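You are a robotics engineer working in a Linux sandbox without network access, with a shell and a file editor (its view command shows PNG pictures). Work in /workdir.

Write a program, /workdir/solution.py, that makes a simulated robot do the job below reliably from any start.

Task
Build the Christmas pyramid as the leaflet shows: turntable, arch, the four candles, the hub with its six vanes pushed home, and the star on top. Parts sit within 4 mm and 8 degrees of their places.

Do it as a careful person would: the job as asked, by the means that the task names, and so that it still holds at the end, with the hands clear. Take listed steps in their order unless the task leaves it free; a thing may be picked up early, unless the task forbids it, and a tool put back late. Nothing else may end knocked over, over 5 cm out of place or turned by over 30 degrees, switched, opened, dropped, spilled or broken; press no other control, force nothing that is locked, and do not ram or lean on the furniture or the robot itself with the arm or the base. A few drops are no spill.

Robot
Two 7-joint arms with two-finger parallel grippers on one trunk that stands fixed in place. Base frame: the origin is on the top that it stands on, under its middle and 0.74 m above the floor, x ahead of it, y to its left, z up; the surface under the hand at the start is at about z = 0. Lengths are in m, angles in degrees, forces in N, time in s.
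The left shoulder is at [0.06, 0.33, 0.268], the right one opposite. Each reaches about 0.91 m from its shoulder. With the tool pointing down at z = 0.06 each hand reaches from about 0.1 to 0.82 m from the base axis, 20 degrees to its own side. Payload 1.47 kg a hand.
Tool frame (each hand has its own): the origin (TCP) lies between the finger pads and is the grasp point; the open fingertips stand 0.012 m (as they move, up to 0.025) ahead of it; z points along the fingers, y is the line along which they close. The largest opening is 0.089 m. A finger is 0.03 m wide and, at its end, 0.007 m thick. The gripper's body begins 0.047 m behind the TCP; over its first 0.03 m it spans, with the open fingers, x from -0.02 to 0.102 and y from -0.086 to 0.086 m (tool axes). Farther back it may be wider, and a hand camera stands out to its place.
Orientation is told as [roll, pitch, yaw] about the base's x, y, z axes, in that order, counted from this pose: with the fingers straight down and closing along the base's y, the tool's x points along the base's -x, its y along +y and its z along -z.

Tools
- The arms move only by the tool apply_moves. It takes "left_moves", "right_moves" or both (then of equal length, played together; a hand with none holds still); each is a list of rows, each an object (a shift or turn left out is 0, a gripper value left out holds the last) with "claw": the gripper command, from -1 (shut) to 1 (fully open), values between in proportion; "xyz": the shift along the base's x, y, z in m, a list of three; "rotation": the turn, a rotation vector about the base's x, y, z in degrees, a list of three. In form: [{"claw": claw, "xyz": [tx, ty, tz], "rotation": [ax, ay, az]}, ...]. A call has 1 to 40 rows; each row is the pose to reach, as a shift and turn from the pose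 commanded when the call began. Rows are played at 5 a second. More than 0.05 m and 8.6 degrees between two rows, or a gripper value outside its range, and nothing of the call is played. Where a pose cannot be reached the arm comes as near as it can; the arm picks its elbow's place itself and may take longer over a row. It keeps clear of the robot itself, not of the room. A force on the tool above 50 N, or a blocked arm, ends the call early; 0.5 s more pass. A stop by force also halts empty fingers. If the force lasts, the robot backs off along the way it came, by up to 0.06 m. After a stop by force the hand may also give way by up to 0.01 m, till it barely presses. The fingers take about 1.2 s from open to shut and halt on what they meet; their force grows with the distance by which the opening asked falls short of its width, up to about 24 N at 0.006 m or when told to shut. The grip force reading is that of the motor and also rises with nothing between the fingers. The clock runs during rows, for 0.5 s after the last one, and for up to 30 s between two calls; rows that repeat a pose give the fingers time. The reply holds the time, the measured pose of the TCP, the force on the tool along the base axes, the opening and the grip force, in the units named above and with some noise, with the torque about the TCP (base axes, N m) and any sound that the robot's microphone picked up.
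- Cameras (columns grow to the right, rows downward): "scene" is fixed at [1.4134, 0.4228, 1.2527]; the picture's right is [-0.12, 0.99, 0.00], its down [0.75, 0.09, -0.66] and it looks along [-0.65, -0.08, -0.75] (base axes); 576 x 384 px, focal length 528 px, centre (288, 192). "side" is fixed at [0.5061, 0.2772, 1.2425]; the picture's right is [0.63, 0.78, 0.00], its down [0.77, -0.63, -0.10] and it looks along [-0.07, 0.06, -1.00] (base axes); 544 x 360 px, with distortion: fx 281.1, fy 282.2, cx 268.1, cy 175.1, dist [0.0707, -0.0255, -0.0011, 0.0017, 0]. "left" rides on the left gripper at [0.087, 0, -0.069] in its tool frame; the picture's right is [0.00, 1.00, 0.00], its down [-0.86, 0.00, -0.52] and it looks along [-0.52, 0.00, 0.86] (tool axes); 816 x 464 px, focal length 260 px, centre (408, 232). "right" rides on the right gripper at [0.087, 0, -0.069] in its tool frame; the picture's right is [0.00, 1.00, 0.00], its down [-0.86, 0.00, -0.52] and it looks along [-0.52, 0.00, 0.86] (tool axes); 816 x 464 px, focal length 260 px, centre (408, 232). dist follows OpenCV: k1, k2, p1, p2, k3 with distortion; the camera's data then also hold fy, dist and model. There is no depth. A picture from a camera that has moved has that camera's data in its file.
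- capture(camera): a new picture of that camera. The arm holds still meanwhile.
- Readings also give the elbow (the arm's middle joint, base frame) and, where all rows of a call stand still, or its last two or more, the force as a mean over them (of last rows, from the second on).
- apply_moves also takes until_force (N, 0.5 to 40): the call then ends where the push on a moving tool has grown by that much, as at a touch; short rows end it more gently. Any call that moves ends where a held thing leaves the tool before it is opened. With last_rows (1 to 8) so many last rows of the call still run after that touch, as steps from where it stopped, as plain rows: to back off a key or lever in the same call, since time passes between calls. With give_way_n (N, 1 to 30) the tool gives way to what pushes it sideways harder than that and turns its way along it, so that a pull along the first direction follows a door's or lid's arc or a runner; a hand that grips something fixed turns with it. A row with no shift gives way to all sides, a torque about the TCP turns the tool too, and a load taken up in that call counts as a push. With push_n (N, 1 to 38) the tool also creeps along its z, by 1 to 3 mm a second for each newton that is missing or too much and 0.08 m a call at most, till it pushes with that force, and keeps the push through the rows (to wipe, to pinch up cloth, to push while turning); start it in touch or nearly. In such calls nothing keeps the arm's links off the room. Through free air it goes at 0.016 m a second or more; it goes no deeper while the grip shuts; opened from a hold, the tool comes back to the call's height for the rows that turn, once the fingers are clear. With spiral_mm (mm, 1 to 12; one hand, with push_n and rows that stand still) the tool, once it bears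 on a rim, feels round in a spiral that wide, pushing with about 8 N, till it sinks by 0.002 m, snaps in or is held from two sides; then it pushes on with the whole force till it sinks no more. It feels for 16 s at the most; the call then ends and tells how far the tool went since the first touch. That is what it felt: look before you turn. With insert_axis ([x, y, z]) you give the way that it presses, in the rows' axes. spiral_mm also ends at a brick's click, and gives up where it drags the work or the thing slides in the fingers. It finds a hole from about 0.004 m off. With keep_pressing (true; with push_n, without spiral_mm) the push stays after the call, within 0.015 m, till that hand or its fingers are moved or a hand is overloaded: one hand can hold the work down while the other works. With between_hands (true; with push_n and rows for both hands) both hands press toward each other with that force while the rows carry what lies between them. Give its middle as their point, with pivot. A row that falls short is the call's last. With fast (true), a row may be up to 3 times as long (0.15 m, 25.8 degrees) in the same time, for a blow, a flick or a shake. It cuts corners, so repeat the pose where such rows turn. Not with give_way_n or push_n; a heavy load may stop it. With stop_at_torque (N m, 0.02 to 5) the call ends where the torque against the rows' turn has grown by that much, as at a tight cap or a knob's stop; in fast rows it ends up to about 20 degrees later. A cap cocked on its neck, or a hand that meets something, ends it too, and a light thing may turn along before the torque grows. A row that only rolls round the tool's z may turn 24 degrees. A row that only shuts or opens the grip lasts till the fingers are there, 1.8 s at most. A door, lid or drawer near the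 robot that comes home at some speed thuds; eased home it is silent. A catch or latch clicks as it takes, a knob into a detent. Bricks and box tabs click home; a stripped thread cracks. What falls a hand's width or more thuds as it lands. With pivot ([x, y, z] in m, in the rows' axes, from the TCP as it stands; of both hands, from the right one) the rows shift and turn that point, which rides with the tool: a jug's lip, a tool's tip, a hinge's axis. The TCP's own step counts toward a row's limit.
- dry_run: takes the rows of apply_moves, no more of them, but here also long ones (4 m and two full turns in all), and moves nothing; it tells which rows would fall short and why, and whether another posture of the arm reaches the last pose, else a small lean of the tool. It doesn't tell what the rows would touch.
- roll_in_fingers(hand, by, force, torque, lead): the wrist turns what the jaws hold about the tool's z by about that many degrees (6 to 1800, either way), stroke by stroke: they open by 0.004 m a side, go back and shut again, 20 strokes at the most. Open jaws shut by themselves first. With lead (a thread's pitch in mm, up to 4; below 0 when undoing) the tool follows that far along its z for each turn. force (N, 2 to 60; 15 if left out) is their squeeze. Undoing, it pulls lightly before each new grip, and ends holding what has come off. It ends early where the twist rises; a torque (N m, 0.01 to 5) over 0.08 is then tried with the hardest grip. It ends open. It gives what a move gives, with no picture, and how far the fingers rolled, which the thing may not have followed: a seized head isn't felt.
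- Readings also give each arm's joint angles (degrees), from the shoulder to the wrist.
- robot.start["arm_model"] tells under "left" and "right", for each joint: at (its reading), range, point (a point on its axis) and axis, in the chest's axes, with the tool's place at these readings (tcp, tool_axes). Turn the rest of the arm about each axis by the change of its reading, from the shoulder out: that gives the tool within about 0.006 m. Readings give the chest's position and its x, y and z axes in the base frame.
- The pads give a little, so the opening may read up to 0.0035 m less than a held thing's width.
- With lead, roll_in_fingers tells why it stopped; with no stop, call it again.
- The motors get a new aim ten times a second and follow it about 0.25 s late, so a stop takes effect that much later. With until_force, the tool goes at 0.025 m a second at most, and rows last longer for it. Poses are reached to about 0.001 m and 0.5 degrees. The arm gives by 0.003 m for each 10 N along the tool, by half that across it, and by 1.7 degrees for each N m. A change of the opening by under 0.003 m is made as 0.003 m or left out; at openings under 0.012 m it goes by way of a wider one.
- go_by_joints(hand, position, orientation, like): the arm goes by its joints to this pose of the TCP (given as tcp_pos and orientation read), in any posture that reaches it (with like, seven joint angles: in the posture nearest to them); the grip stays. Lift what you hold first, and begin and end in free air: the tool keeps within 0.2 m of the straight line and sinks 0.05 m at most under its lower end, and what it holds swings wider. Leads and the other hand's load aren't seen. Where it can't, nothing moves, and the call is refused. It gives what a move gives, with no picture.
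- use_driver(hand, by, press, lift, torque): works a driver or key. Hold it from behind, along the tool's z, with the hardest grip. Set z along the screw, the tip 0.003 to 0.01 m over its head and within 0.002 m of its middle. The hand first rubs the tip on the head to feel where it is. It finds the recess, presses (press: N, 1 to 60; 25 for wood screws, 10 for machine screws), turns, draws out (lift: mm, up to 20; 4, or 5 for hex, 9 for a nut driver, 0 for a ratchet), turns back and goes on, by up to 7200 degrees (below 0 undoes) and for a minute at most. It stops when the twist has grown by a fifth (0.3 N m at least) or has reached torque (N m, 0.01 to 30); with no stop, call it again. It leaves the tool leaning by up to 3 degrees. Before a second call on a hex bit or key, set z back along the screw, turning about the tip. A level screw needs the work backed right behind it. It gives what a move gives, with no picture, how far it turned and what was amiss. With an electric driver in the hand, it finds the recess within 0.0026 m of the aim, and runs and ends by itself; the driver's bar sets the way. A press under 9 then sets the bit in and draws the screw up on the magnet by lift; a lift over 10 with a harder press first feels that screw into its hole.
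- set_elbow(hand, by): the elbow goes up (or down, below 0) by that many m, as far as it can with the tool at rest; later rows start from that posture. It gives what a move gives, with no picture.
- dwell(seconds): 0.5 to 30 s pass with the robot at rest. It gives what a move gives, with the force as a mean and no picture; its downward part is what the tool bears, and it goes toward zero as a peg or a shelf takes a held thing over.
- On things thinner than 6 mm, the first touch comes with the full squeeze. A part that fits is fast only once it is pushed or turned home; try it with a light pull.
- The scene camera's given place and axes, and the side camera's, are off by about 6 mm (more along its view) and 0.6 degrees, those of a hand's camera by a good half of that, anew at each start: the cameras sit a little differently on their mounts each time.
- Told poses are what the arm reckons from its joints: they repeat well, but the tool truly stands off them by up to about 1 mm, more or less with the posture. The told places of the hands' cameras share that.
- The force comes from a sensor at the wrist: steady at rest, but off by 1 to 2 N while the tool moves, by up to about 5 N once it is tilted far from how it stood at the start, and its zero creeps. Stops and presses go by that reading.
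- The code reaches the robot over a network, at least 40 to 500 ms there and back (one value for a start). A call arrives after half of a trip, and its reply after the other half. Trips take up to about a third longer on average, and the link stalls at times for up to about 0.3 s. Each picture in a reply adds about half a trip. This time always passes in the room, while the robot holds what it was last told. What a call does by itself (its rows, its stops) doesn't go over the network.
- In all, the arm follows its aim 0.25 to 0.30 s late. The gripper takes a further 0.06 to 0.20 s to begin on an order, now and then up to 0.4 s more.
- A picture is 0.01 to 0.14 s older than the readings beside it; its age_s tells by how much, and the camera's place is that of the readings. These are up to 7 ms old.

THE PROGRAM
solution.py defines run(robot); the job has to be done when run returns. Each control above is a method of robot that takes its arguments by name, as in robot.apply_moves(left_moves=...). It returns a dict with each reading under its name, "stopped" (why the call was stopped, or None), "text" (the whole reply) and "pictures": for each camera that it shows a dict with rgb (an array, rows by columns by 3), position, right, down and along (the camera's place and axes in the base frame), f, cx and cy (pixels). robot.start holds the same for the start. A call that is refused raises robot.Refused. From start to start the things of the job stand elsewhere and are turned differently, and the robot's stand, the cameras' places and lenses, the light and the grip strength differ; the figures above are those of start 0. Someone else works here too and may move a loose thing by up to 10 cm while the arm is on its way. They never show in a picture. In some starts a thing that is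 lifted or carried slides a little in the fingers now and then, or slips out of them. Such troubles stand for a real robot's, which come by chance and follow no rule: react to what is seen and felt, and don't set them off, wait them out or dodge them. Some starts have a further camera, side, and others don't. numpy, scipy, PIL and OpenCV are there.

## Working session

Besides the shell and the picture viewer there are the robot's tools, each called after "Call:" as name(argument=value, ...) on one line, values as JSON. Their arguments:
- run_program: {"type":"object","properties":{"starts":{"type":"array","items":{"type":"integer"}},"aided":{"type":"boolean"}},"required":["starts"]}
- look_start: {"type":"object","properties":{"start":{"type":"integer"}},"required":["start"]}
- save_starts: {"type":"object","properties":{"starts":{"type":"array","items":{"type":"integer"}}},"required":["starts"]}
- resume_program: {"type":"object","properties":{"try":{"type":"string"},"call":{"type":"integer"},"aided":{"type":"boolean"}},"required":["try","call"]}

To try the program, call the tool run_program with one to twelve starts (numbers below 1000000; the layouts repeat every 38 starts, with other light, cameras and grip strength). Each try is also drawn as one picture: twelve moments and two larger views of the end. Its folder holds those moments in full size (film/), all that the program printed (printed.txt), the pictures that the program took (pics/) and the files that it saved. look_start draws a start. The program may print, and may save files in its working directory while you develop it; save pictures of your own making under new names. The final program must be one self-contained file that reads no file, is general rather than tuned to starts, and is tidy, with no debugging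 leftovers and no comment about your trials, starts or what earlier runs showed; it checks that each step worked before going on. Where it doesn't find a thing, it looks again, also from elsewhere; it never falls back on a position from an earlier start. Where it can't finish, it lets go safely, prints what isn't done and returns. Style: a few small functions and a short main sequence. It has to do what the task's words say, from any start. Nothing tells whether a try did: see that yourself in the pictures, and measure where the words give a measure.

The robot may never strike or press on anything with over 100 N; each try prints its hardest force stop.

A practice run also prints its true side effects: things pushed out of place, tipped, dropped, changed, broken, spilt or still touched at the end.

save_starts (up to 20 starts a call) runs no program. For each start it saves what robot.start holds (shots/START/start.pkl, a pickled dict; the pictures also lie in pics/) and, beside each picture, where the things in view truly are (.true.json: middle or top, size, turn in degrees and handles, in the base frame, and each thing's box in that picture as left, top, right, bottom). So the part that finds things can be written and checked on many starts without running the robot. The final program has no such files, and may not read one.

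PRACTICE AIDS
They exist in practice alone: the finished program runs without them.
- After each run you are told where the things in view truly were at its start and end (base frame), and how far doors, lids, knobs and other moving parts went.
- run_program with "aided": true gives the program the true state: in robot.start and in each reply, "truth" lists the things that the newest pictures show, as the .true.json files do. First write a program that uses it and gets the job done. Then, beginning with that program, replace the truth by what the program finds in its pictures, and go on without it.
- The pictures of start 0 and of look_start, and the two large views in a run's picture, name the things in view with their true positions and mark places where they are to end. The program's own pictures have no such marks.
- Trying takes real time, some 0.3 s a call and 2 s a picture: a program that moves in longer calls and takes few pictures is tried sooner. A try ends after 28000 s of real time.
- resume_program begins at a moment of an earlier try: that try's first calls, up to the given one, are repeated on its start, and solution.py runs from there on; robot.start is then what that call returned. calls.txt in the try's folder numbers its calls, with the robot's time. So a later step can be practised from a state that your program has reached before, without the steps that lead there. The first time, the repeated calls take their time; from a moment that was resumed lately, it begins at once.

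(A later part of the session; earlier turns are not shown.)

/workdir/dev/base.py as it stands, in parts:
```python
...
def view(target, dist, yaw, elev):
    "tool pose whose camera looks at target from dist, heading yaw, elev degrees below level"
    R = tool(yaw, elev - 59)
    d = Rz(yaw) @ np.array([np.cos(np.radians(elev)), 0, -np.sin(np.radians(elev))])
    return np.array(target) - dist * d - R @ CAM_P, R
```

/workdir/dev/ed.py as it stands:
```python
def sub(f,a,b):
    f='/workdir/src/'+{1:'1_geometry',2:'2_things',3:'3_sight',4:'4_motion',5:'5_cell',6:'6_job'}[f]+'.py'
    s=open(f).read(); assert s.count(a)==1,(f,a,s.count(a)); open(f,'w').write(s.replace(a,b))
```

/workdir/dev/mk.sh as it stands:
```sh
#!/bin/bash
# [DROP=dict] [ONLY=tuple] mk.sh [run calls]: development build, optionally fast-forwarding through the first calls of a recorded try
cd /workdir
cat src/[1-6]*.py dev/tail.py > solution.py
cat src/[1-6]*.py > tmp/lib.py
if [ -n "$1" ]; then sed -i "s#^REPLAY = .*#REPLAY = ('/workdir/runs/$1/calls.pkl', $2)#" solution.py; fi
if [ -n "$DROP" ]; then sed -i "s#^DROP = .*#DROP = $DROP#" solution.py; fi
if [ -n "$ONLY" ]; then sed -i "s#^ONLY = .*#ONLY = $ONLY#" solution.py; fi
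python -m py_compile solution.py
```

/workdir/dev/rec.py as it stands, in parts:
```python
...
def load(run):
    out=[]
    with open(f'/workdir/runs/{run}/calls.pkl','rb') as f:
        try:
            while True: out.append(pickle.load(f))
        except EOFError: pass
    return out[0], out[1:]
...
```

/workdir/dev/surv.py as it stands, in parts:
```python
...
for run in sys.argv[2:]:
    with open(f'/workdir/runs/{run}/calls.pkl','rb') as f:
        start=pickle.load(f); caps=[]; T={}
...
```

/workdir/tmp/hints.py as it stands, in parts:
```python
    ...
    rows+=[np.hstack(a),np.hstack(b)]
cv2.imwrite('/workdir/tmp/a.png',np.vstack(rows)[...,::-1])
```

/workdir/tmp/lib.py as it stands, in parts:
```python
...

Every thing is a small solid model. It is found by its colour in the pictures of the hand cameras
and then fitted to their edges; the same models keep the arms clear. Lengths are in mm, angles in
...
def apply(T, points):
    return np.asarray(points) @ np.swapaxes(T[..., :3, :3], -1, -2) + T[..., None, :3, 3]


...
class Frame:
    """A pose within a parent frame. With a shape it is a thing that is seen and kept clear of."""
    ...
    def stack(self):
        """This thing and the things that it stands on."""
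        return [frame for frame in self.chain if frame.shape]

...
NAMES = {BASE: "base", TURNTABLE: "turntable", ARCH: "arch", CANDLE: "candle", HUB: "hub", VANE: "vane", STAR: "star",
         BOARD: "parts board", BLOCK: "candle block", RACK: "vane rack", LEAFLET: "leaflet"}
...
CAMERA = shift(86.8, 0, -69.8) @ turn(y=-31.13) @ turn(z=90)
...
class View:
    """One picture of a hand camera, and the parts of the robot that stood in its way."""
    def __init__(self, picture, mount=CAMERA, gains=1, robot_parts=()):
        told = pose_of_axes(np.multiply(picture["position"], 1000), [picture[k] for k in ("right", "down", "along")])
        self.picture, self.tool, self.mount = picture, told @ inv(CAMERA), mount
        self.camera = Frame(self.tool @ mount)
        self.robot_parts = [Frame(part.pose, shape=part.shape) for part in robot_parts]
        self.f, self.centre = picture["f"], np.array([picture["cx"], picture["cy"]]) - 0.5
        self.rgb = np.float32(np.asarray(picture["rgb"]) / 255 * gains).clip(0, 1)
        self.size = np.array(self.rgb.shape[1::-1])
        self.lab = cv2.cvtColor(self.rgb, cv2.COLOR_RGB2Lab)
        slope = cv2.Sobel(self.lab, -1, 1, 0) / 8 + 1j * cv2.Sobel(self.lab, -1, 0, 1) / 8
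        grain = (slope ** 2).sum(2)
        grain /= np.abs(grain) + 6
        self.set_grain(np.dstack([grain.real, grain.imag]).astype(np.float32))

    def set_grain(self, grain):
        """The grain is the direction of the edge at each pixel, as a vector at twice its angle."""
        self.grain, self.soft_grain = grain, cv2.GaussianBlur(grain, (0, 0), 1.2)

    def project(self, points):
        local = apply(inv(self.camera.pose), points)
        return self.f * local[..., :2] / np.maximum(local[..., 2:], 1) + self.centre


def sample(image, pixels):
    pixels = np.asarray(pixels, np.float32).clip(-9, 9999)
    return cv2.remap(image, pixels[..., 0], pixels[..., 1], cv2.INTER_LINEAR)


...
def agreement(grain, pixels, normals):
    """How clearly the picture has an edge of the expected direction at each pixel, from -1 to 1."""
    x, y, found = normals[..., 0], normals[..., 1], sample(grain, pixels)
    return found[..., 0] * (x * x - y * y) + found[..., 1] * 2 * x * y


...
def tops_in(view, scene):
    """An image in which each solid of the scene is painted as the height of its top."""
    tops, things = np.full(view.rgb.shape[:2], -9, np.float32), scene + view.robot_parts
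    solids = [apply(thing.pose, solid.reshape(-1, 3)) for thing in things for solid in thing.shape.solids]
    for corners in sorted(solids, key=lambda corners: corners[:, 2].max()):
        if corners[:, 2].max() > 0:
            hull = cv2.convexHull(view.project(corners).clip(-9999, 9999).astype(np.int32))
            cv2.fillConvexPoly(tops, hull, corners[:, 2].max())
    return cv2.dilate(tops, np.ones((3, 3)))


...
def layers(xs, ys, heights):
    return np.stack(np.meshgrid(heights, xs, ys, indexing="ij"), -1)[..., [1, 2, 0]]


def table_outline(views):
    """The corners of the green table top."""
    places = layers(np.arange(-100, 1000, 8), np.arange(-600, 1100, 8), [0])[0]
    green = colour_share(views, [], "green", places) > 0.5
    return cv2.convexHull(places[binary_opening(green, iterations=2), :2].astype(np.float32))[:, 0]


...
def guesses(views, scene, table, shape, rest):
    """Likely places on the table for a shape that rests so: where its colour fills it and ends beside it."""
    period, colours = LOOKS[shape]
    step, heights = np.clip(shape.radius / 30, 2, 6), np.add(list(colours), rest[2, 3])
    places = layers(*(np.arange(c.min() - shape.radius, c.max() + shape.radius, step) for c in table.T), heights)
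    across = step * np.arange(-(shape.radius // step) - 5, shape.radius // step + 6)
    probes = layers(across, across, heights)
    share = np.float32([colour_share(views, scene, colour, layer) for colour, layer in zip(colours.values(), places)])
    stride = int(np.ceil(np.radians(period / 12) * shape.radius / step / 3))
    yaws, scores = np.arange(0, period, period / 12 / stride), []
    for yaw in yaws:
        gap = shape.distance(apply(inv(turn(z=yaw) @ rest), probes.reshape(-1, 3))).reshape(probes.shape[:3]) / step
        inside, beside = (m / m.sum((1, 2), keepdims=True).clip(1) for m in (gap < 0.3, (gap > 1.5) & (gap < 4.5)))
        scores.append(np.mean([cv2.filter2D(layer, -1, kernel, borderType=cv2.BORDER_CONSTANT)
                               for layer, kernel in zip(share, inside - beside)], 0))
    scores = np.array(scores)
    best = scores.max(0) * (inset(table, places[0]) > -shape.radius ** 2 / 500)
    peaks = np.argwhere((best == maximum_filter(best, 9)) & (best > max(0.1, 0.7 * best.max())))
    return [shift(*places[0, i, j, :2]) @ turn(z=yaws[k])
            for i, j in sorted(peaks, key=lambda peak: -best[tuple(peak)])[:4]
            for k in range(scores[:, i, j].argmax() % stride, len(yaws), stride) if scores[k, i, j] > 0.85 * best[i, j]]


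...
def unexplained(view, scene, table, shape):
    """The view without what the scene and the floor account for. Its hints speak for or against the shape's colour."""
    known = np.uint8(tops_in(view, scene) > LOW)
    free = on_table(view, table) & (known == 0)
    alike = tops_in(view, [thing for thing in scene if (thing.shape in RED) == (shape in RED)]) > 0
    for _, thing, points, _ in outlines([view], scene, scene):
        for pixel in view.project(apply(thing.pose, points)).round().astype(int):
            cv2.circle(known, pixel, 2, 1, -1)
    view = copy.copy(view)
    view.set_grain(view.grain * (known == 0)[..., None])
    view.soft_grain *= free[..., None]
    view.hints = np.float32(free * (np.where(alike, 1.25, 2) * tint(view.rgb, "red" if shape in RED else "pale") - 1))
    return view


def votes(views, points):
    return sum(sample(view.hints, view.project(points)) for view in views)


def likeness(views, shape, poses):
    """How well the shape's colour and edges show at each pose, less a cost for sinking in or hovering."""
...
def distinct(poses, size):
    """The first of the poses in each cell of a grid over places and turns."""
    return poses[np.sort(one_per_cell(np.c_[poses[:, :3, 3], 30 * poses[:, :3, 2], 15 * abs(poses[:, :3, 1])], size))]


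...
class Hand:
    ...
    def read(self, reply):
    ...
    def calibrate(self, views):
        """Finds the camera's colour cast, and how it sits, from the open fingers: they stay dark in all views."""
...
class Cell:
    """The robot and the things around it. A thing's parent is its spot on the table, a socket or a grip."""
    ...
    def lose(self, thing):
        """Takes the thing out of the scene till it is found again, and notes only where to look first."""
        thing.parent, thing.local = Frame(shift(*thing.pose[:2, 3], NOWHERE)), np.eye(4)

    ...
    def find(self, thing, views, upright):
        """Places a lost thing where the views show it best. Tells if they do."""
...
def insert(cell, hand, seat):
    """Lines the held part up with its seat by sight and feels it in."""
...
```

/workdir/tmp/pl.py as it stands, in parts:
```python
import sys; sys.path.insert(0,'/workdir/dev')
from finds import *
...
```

```bash
cd /workdir; cat > tmp/mem.py <<'E'
import sys,io,contextlib,importlib,time,pickle,resource,tracemalloc; sys.path.insert(0,'/workdir/dev'); sys.path.insert(0,'/workdir/tmp')
rss=lambda: resource.getrusage(resource.RUSAGE_SELF).ru_maxrss//1024
import numpy, scipy.ndimage, scipy.spatial, cv2
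print('imports',rss())
lib=importlib.import_module(sys.argv[1]); import numpy as np; lib.report=lambda *a:0
print('lib',rss())
for run in sys.argv[2:]:
    with open(f'/workdir/runs/{run}/calls.pkl','rb') as f:
        start=pickle.load(f); caps=[]
        while len(caps)<9:
            c=pickle.load(f)
            if isinstance(c[2],str): continue
            if c[0]=='capture': caps.append(c)
    class R: pass
    R.start=start; cell=lib.Cell(R); views=[]
    print('loaded',rss())
    for hand in cell.hands:
        own=[lib.View(c[2]['pictures'][hand.name],lib.CAMERA) for c in caps if c[1]['camera']==hand.name]
        for v in own: v.robot_parts=[lib.Frame(v.tool,shape=p.shape) for p in (hand.fingers,hand.housing)]
        views+=hand.calibrate(own); print('calibrated',rss())
    del own
    cell.table=lib.table_outline(views); print('table',rss())
    tracemalloc.start()
    for thing in cell.loose:
        t0=time.time(); tracemalloc.reset_peak()
        with contextlib.redirect_stdout(io.StringIO()): cell.find(thing,views,True)
        print(lib.NAMES[thing.shape],rss(),'peak',tracemalloc.get_traced_memory()[1]>>20,f'{time.time()-t0:.1f}s')
    for shape in (lib.VANE,lib.ARCH):
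        thing=[t for t in cell.things if t.shape is shape][0]; cell.lose(thing)
        t0=time.time(); tracemalloc.reset_peak()
        with contextlib.redirect_stdout(io.StringIO()): cell.find(thing,views[:8],False)
        print(lib.NAMES[thing.shape],rss(),'peak',tracemalloc.get_traced_memory()[1]>>20,f'{time.time()-t0:.1f}s')
E
dev/mk.sh; OMP_NUM_THREADS=1 python tmp/mem.py lib 038_start388; dmesg 2>/dev/null | tail -5
```

```text
imports 78
lib 122
loaded 122
calibrated 390
calibrated 440
table 440
base 440 peak 58 2.3s
leaflet 440 peak 62 1.7s
vane rack 440 peak 56 5.2s
candle block 447 peak 117 6.0s
parts board 447 peak 125 5.8s
turntable 447 peak 128 9.3s
hub 447 peak 130 9.4s
star 447 peak 136 11.8s
vane 528 peak 236 26.9s
arch 556 peak 260 27.1s
```

```bash
cd /workdir; rm -rf tmp/src_v8; cp -r src tmp/src_v8; cat > tmp/e1.py <<'E'
import sys; sys.path.insert(0,'/workdir/dev')
from ed import sub
sub(1,'''def one_per_cell(places, size):''','''def in_batches(function, items):
    """The function's results for many items, worked out a few at a time to spare memory."""
    if len(items) <= 1000:
        return function(items)
    return np.concatenate([function(items[i:i + 1000]) for i in range(0, len(items), 1000)])


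def one_per_cell(places, size):''')
sub(1,'''        return np.maximum.reduceat(points @ self.planes[:, :3].T - self.planes[:, 3], self.first, 1).min(1)
''','''        heights = lambda points: points @ self.planes[:, :3].T - self.planes[:, 3]
        return in_batches(lambda points: np.maximum.reduceat(heights(points), self.first, 1).min(1), points)
''')
sub(3,'''        pixels = view.project(apply(moved, points[::every]))
        score = score + every * agreement(view.soft_grain, pixels, normals[::every]).sum(1)
''','''        match = lambda T: agreement(view.soft_grain, view.project(apply(T, points[::every])), normals[::every]).sum(1)
        score = score + every * in_batches(match, moved)
''')
sub(3,'''    return (np.asarray(places)[..., :2] @ inward.T - (table * inward).sum(1)).min(-1)
''','''    depths = (np.asarray(places)[..., :2] @ normal - corner @ normal for corner, normal in zip(table, inward))
    return functools.reduce(np.minimum, depths)
''')
sub(3,'''        poses += list(drawn[votes(views, apply(drawn, shape.inner)).mean(1).argsort()[-2000:]])
''','''        filled = in_batches(lambda poses: votes(views, apply(poses, shape.inner)).mean(1), drawn)
        poses += list(drawn[filled.argsort()[-2000:]])
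''')
sub(3,'''        best = distinct(poses[np.argsort(-likeness(views, shape, poses))] @ centre, 10)[:int(300 * spread)]
''','''        ranking = np.argsort(-in_batches(functools.partial(likeness, views, shape), poses))
        best = distinct(poses[ranking] @ centre, 10)[:int(300 * spread)]
''')
E
python tmp/e1.py; dev/mk.sh; OMP_NUM_THREADS=1 python tmp/mem.py lib 038_start388
```

```text
imports 77
lib 95
loaded 105
calibrated 294
calibrated 344
table 345
base 347 peak 50 2.6s
leaflet 377 peak 62 2.0s
vane rack 377 peak 48 5.8s
candle block 463 peak 117 6.7s
parts board 463 peak 125 6.3s
turntable 463 peak 128 9.5s
hub 463 peak 130 9.8s
star 464 peak 132 11.3s
vane 464 peak 154 26.0s
arch 507 peak 186 27.9s
```

```bash
cd /workdir; cat > tmp/e2.py <<'E'
import sys; sys.path.insert(0,'/workdir/dev')
from ed import sub
sub(3,'''        self.picture, self.tool, self.mount = picture, told @ inv(CAMERA), mount
''','''        self.picture, self.tool, self.mount, self.gains = picture, told @ inv(CAMERA), mount, gains
''')
sub(3,'''        self.rgb = np.float32(np.asarray(picture["rgb"]) / 255 * gains).clip(0, 1)
        self.size = np.array(self.rgb.shape[1::-1])
        self.lab = cv2.cvtColor(self.rgb, cv2.COLOR_RGB2Lab)
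        slope = cv2.Sobel(self.lab, -1, 1, 0) / 8 + 1j * cv2.Sobel(self.lab, -1, 0, 1) / 8
        grain = (slope ** 2).sum(2)
        grain /= np.abs(grain) + 6
        self.set_grain(np.dstack([grain.real, grain.imag]).astype(np.float32))

    def set_grain(self, grain):
        """The grain is the direction of the edge at each pixel, as a vector at twice its angle."""
        self.grain, self.soft_grain = grain, cv2.GaussianBlur(grain, (0, 0), 1.2)
''','''        self.size = np.array(np.shape(picture["rgb"])[1::-1])

    @property
    def rgb(self):
        return (np.float32(self.picture["rgb"]) * np.float32(self.gains / 255)).clip(0, 1)

    @functools.cached_property
    def lab(self):
        return cv2.cvtColor(self.rgb, cv2.COLOR_RGB2Lab)

    @functools.cached_property
    def grain(self):
        """The direction of the edge at each pixel, as a vector at twice its angle."""
        across, down = (cv2.Sobel(self.lab, -1, *order) / 8 for order in ((1, 0), (0, 1)))
        grain = np.dstack([(across ** 2 - down ** 2).sum(2), 2 * (across * down).sum(2)])
        return grain / (norm(grain, axis=2, keepdims=True) + 6)

    @functools.cached_property
    def soft_grain(self):
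        return softened(self.grain)
''')
sub(3,'''def sample(image, pixels):''','''def softened(grain):
    return cv2.GaussianBlur(grain, (0, 0), 1.2)


def sample(image, pixels):''')
sub(3,'''    view = copy.copy(view)
    view.set_grain(view.grain * (known == 0)[..., None])
    view.soft_grain *= free[..., None]
''','''    view, grain = copy.copy(view), view.grain * (known == 0)[..., None]
    view.grain, view.soft_grain = grain, softened(grain) * free[..., None]
''')
sub(3,'''np.full(view.rgb.shape[:2], -9, np.float32)''','''np.full(view.size[::-1], -9, np.float32)''')
sub(3,'''    return np.stack(np.meshgrid(heights, xs, ys, indexing="ij"), -1)[..., [1, 2, 0]]
''','''    z, x, y = np.meshgrid(heights, xs, ys, indexing="ij", copy=False)
    return np.stack([x, y, z], -1, dtype=np.float32)
''')
E
python tmp/e2.py; dev/mk.sh; OMP_NUM_THREADS=1 python tmp/mem.py lib 038_start388
```

```text
imports 77
lib 95
loaded 105
calibrated 183
calibrated 183
table 183
base 250 peak 121 2.8s
leaflet 281 peak 142 2.1s
vane rack 281 peak 137 5.6s
candle block 350 peak 208 6.2s
parts board 350 peak 216 5.9s
turntable 353 peak 219 8.7s
hub 356 peak 221 9.3s
star 385 peak 223 11.4s
vane 392 peak 245 26.3s
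arch 392 peak 245 26.7s
```

```bash
cd /workdir; cat > tmp/mem2.py <<'E'
import sys,tracemalloc,collections,atexit
sys.path.insert(0,'/workdir/tmp')
import lib
P=collections.Counter()
def wrap(n):
    f=getattr(lib,n)
    def g(*a,**k):
        if not tracemalloc.is_tracing(): return f(*a,**k)
        b=tracemalloc.get_traced_memory()[0]; tracemalloc.reset_peak(); r=f(*a,**k)
        p=(tracemalloc.get_traced_memory()[1]-b)>>20
        P[n]=max(P[n],p); 
        if n=='guesses': print('   guesses',p,b>>20)
        return r
    setattr(lib,n,g)
for n in sys.argv[3].split(','): wrap(n)
atexit.register(lambda: print(P))
sys.argv=sys.argv[:3]
exec(open('/workdir/tmp/mem.py').read().replace("for shape in (lib.VANE,lib.ARCH)","for shape in ()"))
E
OMP_NUM_THREADS=1 python tmp/mem2.py lib 038_start388 guesses,scan,fit | tail -22;  OMP_NUM_THREADS=1 python tmp/mem2.py lib 038_start388 colour_share,layers,inset | tail -1
```

```text
imports 88
lib 88
loaded 100
calibrated 181
calibrated 181
table 181
base 246 peak 120 2.8s
leaflet 277 peak 93 2.2s
vane rack 277 peak 100 5.5s
candle block 348 peak 208 6.2s
parts board 348 peak 98 5.9s
turntable 348 peak 116 8.9s
hub 385 peak 91 9.3s
star 385 peak 91 11.8s
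Counter({'fit': 131, 'scan': 117, 'guesses': 86})
Counter({'colour_share': 31, 'inset': 17, 'layers': 13})
```

```bash
cd /workdir; cat > tmp/e3.py <<'E'
import sys; sys.path.insert(0,'/workdir/dev')
from ed import sub
sub(3,'''    yaws, scores = np.arange(0, period, period / 12 / stride), []
    for yaw in yaws:
''','''    yaws = np.arange(0, period, period / 12 / stride)
    scores = np.zeros((len(yaws), *share.shape[1:]), np.float32)
    for score, yaw in zip(scores, yaws):
''')
sub(3,'''        scores.append(np.mean([cv2.filter2D(layer, -1, kernel, borderType=cv2.BORDER_CONSTANT)
                               for layer, kernel in zip(share, inside - beside)], 0))
    scores = np.array(scores)
''','''        for layer, kernel in zip(share, inside - beside):
            score += cv2.filter2D(layer, -1, kernel, borderType=cv2.BORDER_CONSTANT) / len(share)
''')
E
python tmp/e3.py; dev/mk.sh; OMP_NUM_THREADS=1 python tmp/mem.py lib 038_start388 | tail -11; OMP_NUM_THREADS=1 python dev/surv.py lib 038_start388 038_start384 038_start407
```

```text
table 183
base 250 peak 121 2.7s
leaflet 251 peak 122 2.0s
vane rack 267 peak 134 5.5s
candle block 338 peak 208 6.1s
parts board 347 peak 216 5.9s
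turntable 352 peak 219 8.9s
hub 356 peak 221 9.4s
star 383 peak 223 12.4s
vane 383 peak 245 26.6s
arch 383 peak 245 26.7s
start388 [-0.01  0.01] [-0.  0.] base 0.7/0.76 aflet 1.1/0.91 block 0.8/0.71 board 0.8/0.76 table 0.7/0.70 hub 0.5/0.80 star 0.9/0.59 27s
start384 [-0.02  0.  ] [ 0.01 -0.  ] base 1.7/0.75 aflet 2.1/0.92 block 1.9/0.71 board 1.5/0.72 table 1.0/0.65 hub 1.0/0.81 star 1.8/0.55 27s
start407 [-0.02 -0.  ] [-0.02  0.02] base 1.1/0.77 aflet 1.5/0.91 block 1.1/0.74 board 1.7/0.73 table 1.6/0.67 hub 1.3/0.83 star 1.3/0.55 26s
```

```bash
cd /workdir; grep -n "=====" runs/038_start384/log.txt | head -12; awk '/===== hub/{f=1} f' runs/038_start384/log.txt | awk '/===== vane/{exit} 1' | cut -c1-230 | head -150
```

```text
28:===== turntable
63:===== arch
106:===== arch
140:===== candle
176:===== candle
212:===== candle
252:===== candle
288:===== hub
320:===== hub
389:===== hub
433:===== vane
476:===== vane
===== hub
choose hub left 47 pitch 0 grip 0 pad [ 0. 10.] 36
   [191 853s/4.6] go_by_j right t=393.7 [ 369.8 -384.2  390.5] [0.2, 0.0, -70.1] F [0.5, -0.1, -0.3] w 45.2 [  -8  -30   -1  118   -1   92 -119] 
   [192 854s/1.5] apply_m left t=395.2 [319.  235.9 128.7] [0.1, 0.3, -75.1] F [-0.6, -0.2, 0.3] w 75.6  
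   [193 857s/2.4] go_by_j left t=397.5 [289.2 460.  319.4] [3.3, 40.6, -26.0] F [-0.1, -0.9, 0.4] w 75.6 [ -2 -19  -3 124 -25 108 147] 
   [194 859s/2.7] go_by_j left t=399.4 [393.1  71.9 250.3] [-0.2, 0.0, -104.9] F [-0.4, -0.4, 0.3] w 75.6 [ 34 -10   3 124   1  66 112] 
   [195 861s/2.0] go_by_j left t=400.8 [422.7  49.6  86.9] [-0.4, 0.0, -104.8] F [-0.8, -0.5, -0.3] w 75.6 [ 34  10   4 130  -1  40 114] 
   [196 863s/1.7] capture left
   see hub 0.02 [425.7  52.9   0.2] y169.0 t0.0 e[13.7 59.9  0.2]
Trying again, as the hub is not where it was.
   [197 865s/1.7] go_by_j left t=402.5 [422.6  50.4 156.4] [-0.2, 0.1, -104.8] F [-0.6, -0.3, 0.0] w 75.6 [ 34   3   4 126   0  51 113] 
   [198 870s/5.0] go_by_j left t=408.1 [366.6  44.8 320.6] [-0.1, -0.2, 7.9] F [-0.7, -0.3, 0.1] w 75.6 [  41  -12    2  114    0   77 -129] 
   [199 871s/1.0] apply_m left t=409.4 [366.6  44.8 320.4] [-0.1, -0.2, 7.9] F [-0.5, -0.4, 0.1] w 88.7  
   [200 873s/1.7] capture left
   [201 875s/2.4] go_by_j left t=412.3 [434.2  -6.4 320.5] [0.0, 0.0, 97.8] F [-0.7, -0.5, 0.0] w 88.7 [ 37   5   5  96   0  79 -40] 
   [202 877s/1.5] capture left
   [203 879s/2.2] go_by_j left t=415.3 [485.7  61.2 320.4] [0.1, -0.1, -172.3] F [-0.5, -0.4, 0.0] w 88.7 [34  5 -1 96  0 79 40] 
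   [204 880s/1.5] capture left
   [205 882s/2.0] go_by_j left t=418.3 [417.8 113.1 320.5] [0.1, 0.0, -82.1] F [-0.3, -0.2, 0.1] w 88.7 [ 30 -12   2 114   0  77 129] 
   [206 884s/1.5] capture left
      maybe [410.24 -12.25  19.  ] 0 429 0.58
      maybe [410.86 -13.74  30.98] 0 441 0.39
      maybe [410.2  -12.23  19.  ] 0 429 0.58
      maybe [410.21 -12.23  19.  ] 0 429 0.58
      maybe [410.21 -12.23  19.  ] 0 429 0.58
      maybe [410.2  -12.23  19.  ] 0 429 0.58
      maybe [410.38 -12.53   7.57] 177 391 0.59
      maybe [410.26 -12.44   7.45] 178 391 0.59
      maybe [410.26 -12.42   7.54] 178 391 0.59
      maybe [410.28 -12.36   7.33] 178 390 0.6
find hub [410.25 -11.86  26.32] 56.7 57 4
   see hub 0.60 [410.3 -11.9  26.3] y56.7 t178.5 e[ -0.7  -0.4 -11.7]
===== hub
choose hub right 464 pitch 110 grip 0 pad [-8.4  17.19] 174
   [207 909s/11.2] go_by_j left t=433.8 [317.6 510.5 391. ] [0.0, 0.0, -25.0] F [-0.5, -0.2, 0.3] w 88.7 [-36 -30   0 118   0  92 120] 
   [208 910s/1.5] apply_m right t=436.1 [ 369.9 -384.   390.4] [0.2, 0.0, -70.1] F [0.4, 0.0, 0.2] w 76.3  
   [209 912s/2.2] go_by_j right t=438.7 [420.8 -19.1  83.5] [-3.3, 69.0, -36.3] F [-1.0, 0.5, 0.4] w 76.0 [ -10   53   36   93   26   86 -133] 
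   [210 914s/1.6] capture right
   see hub 0.82 [409.6 -12.3  26.6] y57.0 t178.6 e[ -1.4  -0.8 -11.4]
   [211 916s/2.2] apply_m right t=441.7 [421.4 -19.6  47.8] [-3.3, 69.0, -36.3] F [-0.4, 0.8, 0.7] w 76.0  
   [212 918s/2.0] capture right
   see hub 0.71 [409.6 -12.   26.1] y57.0 t178.6 e[ -1.4  -0.4 -11.9]
   [213 922s/3.7] apply_m right t=446.8 [421.1 -19.5  21. ] [-3.2, 69.0, -36.3] F [-0.3, 0.5, 0.7] w 76.0  
   [214 925s/3.2] apply_m right t=448.7 [421.3 -19.1  22. ] [-3.1, 69.2, -36.2] F [0.4, 0.5, 3.9] w 56.3  
   [215 930s/5.0] apply_m right t=451.7 [420.7 -19.7  66.4] [-3.5, 69.3, -36.5] F [-0.3, 1.0, 0.0] w 56.3  
   [216 938s/6.3] go_by_j right t=455.5 [363.2   0.6 259.5] [-42.8, -1.3, -113.1] F [-0.2, 0.3, -0.1] w 56.3 [ 20  14  11 100  30  94 -40] 
   REFUSED go_by_joints it found no way there; nothing moved
   [217 942s/4.4] go_by_j right t=457.7 [365.6 137.6 264.5] [-75.4, -41.8, -133.5] F [-0.8, 0.6, -0.1] w 56.3 [ 26  37   8  86  64 101   6] 
   REFUSED go_by_joints it found no way there; nothing moved
   [218 946s/2.9] go_by_j right t=459.2 [385.2 189.1 262.1] [-103.5, -65.2, -116.9] F [-0.5, 0.6, 0.0] w 56.3 [ 28  48   7  79  80 104  30] 
   REFUSED go_by_joints it found no way there; nothing moved
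   [219 950s/3.6] go_by_j right t=461.6 [384.6 189.5 410.7] [-103.3, -65.1, -117.1] F [-0.6, 0.9, 0.2] w 56.3 [ 26  37  11  76  83 104  44] 
   [220 954s/4.4] go_by_j right t=463.8 [408.8 226.7 248.2] [-179.5, -70.0, -45.8] F [-0.3, 1.0, -0.1] w 56.3 [ 35  59   1  72  99 110  52] 
   watch 50 1
   [221 960s/5.6] go_by_j left t=466.5 [482.9 318.7 392.1] [0.0, -19.1, -135.6] F [-1.3, -0.3, 0.1] w 88.7 [-12   3   6  85  12 106  41] 
   [222 962s/2.0] capture right
   [223 964s/1.9] capture left
   see turntable 0.68 [398.4 236.5  22.3] y44.9 t0.1 e[-1.7 -0.4  0.3] | base 0.61 [398.2 236.3   0.1] y45.2 t0.1 e[-1.8 -0.7  0.6] | hub 0.70 [399.  236.6 245.8] y-135.0 t0.5 e[-1.1  0.5 12.8]
   off [-0.37  0.64 47.5 ] [0.2  0.47 0.03] slip [-9.51  0.03 18.4 ] [-0.4   0.3  -0.21]
   [224 981s/11.2] apply_m right t=474.9 [407.7 227.3 233.8] [-179.6, -70.0, -45.7] F [-0.3, 0.7, 1.1] w 56.3  stopped in row 6 (right hand): the force on the tool changed by as much as was asked; the commanded pose now lies on th
   [225 983s/1.6] capture right
   [226 985s/1.9] capture left
   see turntable 0.68 [397.5 237.   22.1] y45.0 t0.3 e[-1.1  0.1  0.1] | base 0.58 [397.4 236.7  -0.1] y45.2 t0.1 e[-2.5 -0.3  0.4] | hub 0.65 [397.9 237.6 231.6] y-135.0 t0.6 e[-1.3  0.6 13.6]
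   off [ 0.1  -0.72 33.52] [ 0.4   0.74 -0.01] slip [-9.66  0.04 18.54] [-0.46  0.33 -0.25]
   [227 1003s/12.4] apply_m right t=482.2 [407.3 227.1 233.6] [-179.6, -69.3, -45.6] F [-0.4, 0.8, 1.3] w 56.3  stopped in row 3 (right hand): the force on the tool changed by as much as was asked; the commanded pose now lies on t
   [228 1005s/1.6] capture right
   [229 1007s/1.8] capture left
   see turntable 0.69 [397.6 236.9  22.3] y45.3 t0.1 e[-1.3  0.   0.3] | base 0.58 [397.6 236.6   0.1] y45.2 t0.1 e[-2.4 -0.4  0.6] | hub 0.64 [397.4 237.5 231.8] y-134.9 t0.6 e[-1.7  0.3 13.8]
   off [ 0.09 -0.51 33.52] [-0.36  0.66 -0.16] slip [-9.66  0.06 18.55] [-0.49  0.34 -0.28]
   [230 1026s/13.1] apply_m right t=490.3 [407.2 227.6 233.6] [-178.7, -69.2, -46.4] F [-0.5, 0.9, 1.2] w 56.3  stopped in row 3 (right hand): the force on the tool changed by as much as was asked; the commanded pose now lies on t
   [231 1030s/3.6] apply_m right t=491.9 [407.2 228.  233.5] [-178.7, -69.2, -46.4] F [-0.1, 0.7, 1.5] w 56.3  stopped in row 4 (right hand): the force on the tool changed by as much as was asked; the commanded pose now lies on th
   height [-0.27 -1.23 32.79]
   [232 1034s/4.1] apply_m right t=493.2 [407.5 227.8 233.6] [-179.4, -69.3, -45.7] F [-0.1, 0.9, 1.2] w 56.3  stopped in row 3 (right hand): the force on the tool changed by as much as was asked; the commanded pose now lies on th
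   [233 1037s/2.8] apply_m right t=494.5 [407.5 227.7 233.4] [179.6, -69.7, -44.8] F [-0.5, 0.8, 0.5] w 75.6  
   [234 1041s/4.0] apply_m right t=497.3 [437.1 197.8 218.1] [179.6, -69.7, -44.8] F [-0.4, 1.0, 0.2] w 75.6  
   [235 1042s/1.5] capture right
   [236 1044s/1.6] capture left
   see hub 0.02 [396.4 238.2 216.8] y-133.6 t0.9 e[-145.9 -164.7  207.8] | turntable 0.77 [397.4 236.4  23. ] y46.0 t0.7 e[-2.   0.4  1. ] | base 0.64 [397.3 236.2   0.6] y45.2 t0.1 e[-2.7 -0.7  1.1]
Trying again, as the hub is not where it was.
   [237 1053s/5.3] go_by_j right t=502.8 [437.  197.6 287.8] [179.4, -69.8, -44.6] F [-0.4, 0.9, 0.2] w 75.6 [ 30  56   3  71  97 111  57] 
   [238 1056s/2.9] go_by_j right t=505.7 [ 369.2 -385.4  391.6] [-0.2, 0.1, 117.5] F [0.2, 0.3, -0.2] w 75.6 [ -9 -30  -1 118   0  92  53] 
   [239 1061s/4.7] go_by_j left t=510.2 [344.1 208.5 320. ] [0.1, 0.2, 29.6] F [-0.5, -0.2, 0.4] w 88.7 [  -7  -36   22  132   13   83 -141] 
   [240 1062s/1.7] capture left
   [241 1066s/3.3] go_by_j left t=513.4 [426.5 186.2 320.5] [0.0, 0.0, 119.7] F [-0.9, -0.6, 0.6] w 88.7 [ 22 -17   0 119   0  78 -39] 
   [242 1067s/1.6] capture left
   [243 1070s/2.7] go_by_j left t=516.2 [449.1 268.1 319.8] [0.0, -0.2, -150.0] F [-0.7, -0.7, 0.2] w 88.7 [  6 -16   3 119   1  78  38] 
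   [244 1072s/1.6] capture left
   [245 1075s/2.9] go_by_j left t=519.1 [367.1 290.9 319.6] [0.2, -0.2, -60.4] F [-0.7, -0.8, 0.3] w 88.7 [ -6 -34   9 132   5  81 121] 
   [246 1077s/2.3] capture left
      maybe [539.58 399.68  19.  ] 0 469 0.23
      maybe [531.78 398.93  30.99] 0 494 0.22
      maybe [540.79 402.43  28.03] 90 415 0.72
      maybe [540.79 402.43  28.03] 90 415 0.72
      maybe [540.79 402.43  28.03] 90 415 0.72
      maybe [540.79 402.45  28.03] 90 415 0.73
      maybe [540.79 402.43  28.03] 90 415 0.72
      maybe [540.79 402.45  28.03] 90 415 0.73
      maybe [528.97 403.26  28.03] 90 452 0.6
      maybe [528.97 403.26  28.03] 90 452 0.6
find hub [521.84 403.76  28.03] 176.0 116 4
   see hub 0.73 [521.8 403.8  28. ] y176.0 t90.0 e[-1.2 -0.5  0. ]
===== hub
choose hub left 241 pitch 110 grip 1 pad [ 0. 10.] 218
   [247 1109s/16.2] apply_m left t=536.2 [367.  290.8 320.6] [0.2, -0.2, -60.4] F [-0.7, -0.3, 0.3] w 79.6  
   [248 1113s/4.4] go_by_j left t=540.0 [533.3 403.5  96.9] [0.1, 19.9, 176.1] F [-0.7, 0.0, 0.1] w 79.6 [ -6   5  -2 142  19  14 -30] 
   [249 1115s/1.9] capture left
   see hub 0.67 [523.  403.6  28.6] y80.8 t90.0 e[-0.1 -0.7  0.6]
   [250 1118s/3.0] apply_m left t=543.0 [534.  401.8  62.4] [0.1, 19.9, 176.1] F [-0.8, -0.1, 0.3] w 79.6  
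   [251 1120s/2.0] capture left
   see hub 0.72 [522.8 403.7  28.2] y60.2 t90.0 e[-0.2 -0.6  0.2]
   [252 1124s/3.6] apply_m left t=546.5 [535.  403.   37.1] [0.1, 19.9, 176.1] F [-0.7, 0.0, 0.3] w 79.6  
   [253 1128s/3.5] apply_m left t=548.4 [534.9 403.   37.4] [0.2, 19.9, 176.2] F [-1.2, 0.1, 0.6] w 64.4  
   [254 1133s/5.4] apply_m left t=551.2 [535.1 402.5  82.3] [0.1, 19.9, 176.1] F [-0.5, 0.1, -0.1] w 64.4  
   [255 1141s/7.5] go_by_j left t=555.6 [362.4 244.1 390. ] [-0.1, 0.0, -142.5] F [-1.0, -0.3, 0.2] w 64.4 [ 14 -30   1 118   0  92  53] 
   [256 1148s/6.9] go_by_j left t=559.0 [400.6 229.1 325.2] [179.9, 70.2, 106.0] F [0.3, -0.6, 0.8] w 64.4 [ 40  35   6  99 -56 148 143] 
   [257 1151s/2.7] go_by_j left t=560.6 [401.1 229.2 255.1] [179.5, 70.0, 105.6] F [0.1, -0.5, 0.9] w 64.4 [ 66  46 -27 100 -43 130 138] 
   watch 9999 0
   [258 1153s/2.4] capture left
   [259 1156s/2.0] capture right
   see turntable 0.45 [399.4 236.6  22.3] y45.8 t0.7 e[0.1 0.9 0.3] | base 0.55 [399.2 236.5  -0.1] y45.0 t0.0 e[-0.8 -0.5  0.4] | hub 0.76 [398.4 239.3 244.2] y-74.1 t0.3 e[-0.7  1.3  1.2]
   off [-0.   -0.28 45.87] [0.24 0.87 0.12] slip [-0.32 -0.05 10.51] [-0.06  0.1  -0.16]
   [260 1160s/4.0] apply_m left t=563.9 [401.  229.  234.2] [-179.9, 71.0, 106.2] F [0.3, -0.6, 0.7] w 64.4  
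   [261 1162s/1.8] capture left
   [262 1164s/1.9] capture right
   see turntable 0.36 [399.6 236.3  22.4] y46.0 t0.4 e[ 0.2 -0.2  0.4] | base 0.55 [399.5 236.2  -0. ] y45.2 t0.0 e[-0.5 -0.8  0.5] | hub 0.76 [398.4 238.8 222.9] y-74.1 t0.8 e[-0.7  1.1  0.9]
   off [-1.49  0.01 24.54] [-0.12 -0.43 -0.08] slip [-0.28 -0.08 10.5 ] [-0.11  0.11 -0.14]
   [263 1167s/2.6] apply_m left t=566.1 [401.3 226.9 235. ] [-179.9, 71.0, 106.1] F [0.4, -0.5, 0.7] w 64.4  
   [264 1178s/11.5] apply_m left t=572.4 [402.2 228.4 210.5] [-179.9, 70.9, 106.2] F [0.4, -0.6, 1.9] w 64.4  stopped in row 27 (left hand): the force on the tool changed by as much as was asked; the commanded pose now lies on the
   height [-0.22  0.62 -0.18]
   [265 1180s/1.7] apply_m left t=573.7 [402.2 228.4 210.4] [-179.9, 71.0, 106.2] F [0.3, -0.7, 1.5] w 79.6  
   [266 1183s/3.3] apply_m left t=576.7 [413.4 187.2 195.6] [-179.9, 71.0, 106.2] F [0.2, -0.4, 1.2] w 79.6  
   [267 1185s/2.0] capture left
   [268 1187s/1.6] capture right
   see hub 0.78 [399.  238.4 198.8] y-74.2 t0.5 e[0.  1.5 0.8] | turntable 0.67 [399.4 237.8  22.8] y44.8 t0.2 e[0.1 1.  0.8] | base 0.57 [399.4 238.    0.5] y44.4 t0.1 e[-0.6  0.9  1. ]
   seated [-0.08  0.12 -0.02] [-0.1  -0.27  1.06]
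   [269 1190s/2.2] go_by_j left t=579.1 [413.5 187.1 345.5] [-179.9, 71.4, 106.1] F [0.3, -0.4, 1.4] w 79.9 [ 68  42 -29  91 -52 139 125] 
   [270 1193s/3.3] go_by_j left t=582.0 [317.9 509.9 390.4] [-0.3, 0.0, -25.0] F [-0.8, -0.4, 0.6] w 79.6 [-35 -30   0 118   0  92 120] 
{-15: 9999, 0: 9999, 15: 283, 30: 222, 45: 156, 60: 139, 75: 131, 90: 206}
   [271 1201s/5.1] go_by_j right t=586.9 [398.3 238.4 272.1] [0.1, -0.1, -164.2] F [-0.2, 0.0, 0.0] w 75.6 [60 45 -1 44  1 91 43] 
   [272 1202s/1.6] capture right
   see hub 0.68 [399.3 236.2 197. ] y-74.0 t0.8 e[ 0.5 -0.6 -1. ] | turntable 0.68 [399.3 235.8  21.7] y45.0 t0.3 e[ 0.5 -0.7 -0.3] | base 0.62 [399.2 236.   -0.5] y44.9 t0.1 e[-0.8 -0.9  0. ]
   [273 1205s/2.2] apply_m right t=589.4 [400.  236.3 252.1] [0.0, -0.1, -164.3] F [0.3, 0.2, 0.1] w 75.6  
   [274 1207s/2.2] apply_m right t=592.1 [399.2 236.  239.3] [0.0, -0.1, -164.3] F [0.2, 0.3, 0.3] w 75.6  
   [275 1210s/3.0] apply_m right t=594.2 [399.2 236.  239.6] [0.0, -0.1, -164.3] F [0.0, 0.3, 0.2] w 56.0  
   [276 1214s/4.4] apply_m right t=596.3 [399.2 235.6 239.5] [-0.4, 0.5, -130.0] F [0.0, 0.2, 0.3] w 56.0  
```

```bash
cd /workdir; awk '/===== arch/{f=1} f' runs/038_start389/log.txt | awk '/===== candle/{exit} 1' | cut -c1-230 | head -32; echo; echo ---- 407; grep -E "=====|height|seated|  off" runs/038_start407/log.txt | awk '/===== vane/{f=1} f' | cut -c1-140
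```

```text
===== arch
choose arch right 59 pitch 0 grip 0 pad [ 0. 10.] 8
   [42 337s/2.5] go_by_j left t=99.2 [317.2 511.3 390.8] [-0.1, -0.3, -50.2] F [0.3, 0.1, 0.2] w 88.8 [-35 -30   0 118   0  92  94] 
   [43 339s/2.0] go_by_j right t=100.9 [316.6 105.3 371.6] [0.2, 0.1, -134.9] F [0.2, -0.1, 0.2] w 44.8 [57  6  3 86 -1 88 15] 
   [44 340s/1.5] go_by_j right t=102.5 [120.9  90.  239.6] [0.3, -0.1, -95.3] F [-0.3, -0.1, -0.1] w 44.8 [ 81  -9   1 125   0  64  -3] 
   [45 342s/1.4] capture right
   see arch 0.75 [120.4  91.3  11. ] y84.2 t0.6 e[-0.4  0.5 -1. ] | parts board 0.83 [165.2  86.8  -1. ] y84.2 t0.1 e[-0.8  0.8 -1. ]
   [46 343s/1.1] apply_m right t=103.6 [120.9  90.1 239.6] [0.2, -0.1, -95.4] F [0.1, 0.2, 0.0] w 44.8  right hand out of reach, approached as far as the arm can: row 1 (row 1: the arm would meet the other arm; short by 0.004 m an
   [47 345s/1.4] capture right
   see arch 0.75 [120.3  91.   11.4] y84.2 t0.5 e[-0.4  0.4 -0.6] | parts board 0.84 [165.1  86.5  -0.6] y84.2 t0.1 e[-0.9  0.5 -0.6]
   [48 346s/1.3] apply_m right t=104.8 [120.9  90.1 239.6] [0.2, -0.1, -95.4] F [-0.1, 0.1, 0.2] w 44.8  right hand out of reach, approached as far as the arm can: row 2 (row 2: the arm would meet the other arm; short by 0.005 m a
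   [49 348s/1.5] apply_m right t=105.6 [120.9  90.1 239.6] [0.2, -0.1, -95.4] F [-0.1, -0.1, 0.0] w 44.8  right hand out of reach, approached as far as the arm can: row 1 (row 1: the arm would meet the other arm; short by 0.004 m 
Trying again, as the hand did not get to the arch.
===== arch
choose arch left 68 pitch 0 grip 0 pad [ 0. 10.] 6
   [50 351s/3.1] go_by_j right t=108.5 [ 369.8 -385.   390.9] [-0.1, -0.2, 172.5] F [0.0, 0.1, -0.1] w 44.8 [-10 -30   0 118   0  92  -2] 
   [51 352s/1.2] apply_m left t=109.9 [317.4 510.5 390.9] [-0.1, -0.2, -50.2] F [-0.1, -0.2, 0.0] w 45.2  
   [52 356s/2.9] go_by_j left t=113.0 [119.   21.5 390.6] [-0.3, -0.2, 90.5] F [-0.2, -0.2, 0.1] w 45.2 [ 76 -30   2 118   1  92 -11] 
   [53 358s/2.2] go_by_j left t=114.5 [120.5  91.1 239.1] [0.1, 0.1, 84.3] F [-0.1, -0.1, 0.1] w 45.2 [ 88 -48 -10 153  -8  75 -12] 
   [54 359s/1.6] capture left
   see arch 0.88 [120.5  89.8  11.6] y84.6 t0.4 e[-0.4  0.3 -0.4] | parts board 0.85 [165.3  85.5  -0.4] y84.6 t0.0 e[-0.7 -0.5 -0.4]
   [55 362s/2.7] apply_m left t=117.1 [120.   89.9 204.4] [0.1, 0.1, 84.4] F [-0.3, -0.3, 0.3] w 45.2  
   [56 364s/1.5] capture left
   see arch 0.85 [120.7  89.7  11.3] y84.6 t0.4 e[-0.3  0.3 -0.7] | parts board 0.82 [165.4  85.4  -0.7] y84.6 t0.0 e[-0.5 -0.6 -0.7]
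   [57 367s/2.9] apply_m left t=120.3 [120.7  89.7 178.9] [0.1, 0.0, 84.3] F [-0.1, -0.1, 0.2] w 45.2  
   [58 369s/2.3] apply_m left t=121.9 [121.5  89.5 178.6] [0.1, 0.0, 84.3] F [-0.1, -0.2, 0.3] w 14.0  
   [59 375s/5.8] apply_m left t=125.7 [120.9  89.5 252.2] [0.1, 0.0, 84.3] F [-0.1, -0.2, -0.4] w 14.0  
   [60 379s/3.3] go_by_j left t=127.5 [121.3  21.2 390.7] [-0.1, 0.0, 88.9] F [0.1, 0.0, -0.3] w 14.0 [ 76 -30   2 118   1  92 -13] 
   [61 383s/4.4] go_by_j left t=129.7 [401.2 239.3 329.6] [0.0, -0.4, -135.4] F [0.0, 0.0, -0.3] w 14.0 [ 15 -24   0 124   0  81  59] 
   [62 385s/1.8] go_by_j left t=130.7 [401.2 238.3 260.5] [0.1, -0.4, -135.4] F [0.1, 0.1, -0.1] w 14.0 [ 15 -24   0 135   0  69  59] 
   watch 204 13
   [63 391s/6.1] go_by_j right t=134.2 [482.9 152.9 242. ] [-0.2, -18.8, 134.7] F [-0.1, 0.1, 0.0] w 44.8 [41 36  1 67 18 79 84] 

---- 407
===== vane
   off [-0.71 -0.99 38.92] [-0.91 -0.39 -0.53] slip [-0.03 -0.06 10.59] [-0.42 -0.45  0.7 ]
   off [ 0.1   0.56 21.11] [ 0.46 -0.13  0.17] slip [-0.07 -0.1  10.7 ] [-0.82 -0.55  0.74]
   height [-0.9  -1.28  2.  ]
   seated [-0.24 -0.03  1.85] [ 0.03  0.11 -1.23]
===== vane
   off [ 0.52 -1.13 40.93] [ 0.41  0.15 -0.83] slip [ 0.2  -0.1  10.32] [ 0.   -0.62  0.57]
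   off [ 0.01 -0.45 20.56] [0.21 0.13 0.35] slip [ 0.33 -0.16 10.17] [ 0.08 -0.71  0.48]
   height [-0.98 -0.8   1.3 ]
   seated [-0.15  0.17  1.93] [-0.12  0.32  0.28]
===== vane
   off [ 0.23 -1.55 39.7 ] [ 0.49  0.1  -0.6 ] slip [ 0.85 -0.11 10.56] [ 0.01 -0.58  0.46]
   off [ 0.46  0.33 20.36] [ 0.55  0.15 -0.54] slip [ 0.64 -0.15 10.95] [ 0.17 -0.55  0.33]
   height [-0.64 -0.76  1.28]
   seated [-0.16  0.31  1.77] [ 0.01 -0.06  0.08]
===== vane
   off [-0.82 -1.24 39.7 ] [ 0.72  0.26 -0.43] slip [-0.11 -0.15 10.93] [ 0.11 -0.75  0.57]
   off [-0.14  0.28 19.41] [-0.17 -0.03  0.3 ] slip [-0.25 -0.22 11.17] [ 0.13 -0.69  0.38]
   height [-0.15 -0.44 -0.4 ]
   seated [-0.28 -0.02  0.36] [-0.46  0.31 -0.14]
===== vane
   off [-0.97 -0.32 38.96] [ 0.26 -0.57 -0.82] slip [-0.51 -0.16 10.82] [-0.09 -0.39  0.8 ]
   off [-0.53  0.51 20.06] [-0.02  0.12  0.33] slip [-0.31 -0.21 10.77] [ 0.05 -0.31  0.51]
   height [-1.01 -0.51 -0.75]
   seated [-0.3   0.04  0.34] [-0.49  0.21 -0.06]
===== vane
   off [-0.6  -0.2  39.59] [ 0.48  0.44 -0.65] slip [ 0.79 -0.16 10.31] [-0.1  -0.64  0.76]
   off [-0.3   0.24 20.56] [ 0.08  0.   -0.18] slip [ 0.61 -0.25 10.33] [-0.03 -0.61  0.85]
   height [-0.66 -0.13 -0.24]
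   seated [-0.27  0.08  0.36] [-0.37  0.41  0.01]
===== star
   off [ 3.71 -0.64 38.13] [-0.07 -1.07  0.07] slip [ 0.76 -0.01 10.27] [0.07 0.7  0.04]
   off [-0.94  0.14 16.23] [-0.01  0.    0.21] slip [ 0.61 -0.03 10.51] [ 0.09  0.81 -0.14]
   height [-0.15  0.53 -0.61]
   seated [-0.22  0.   -0.36] [-0.53 -0.13 -0.12]
```

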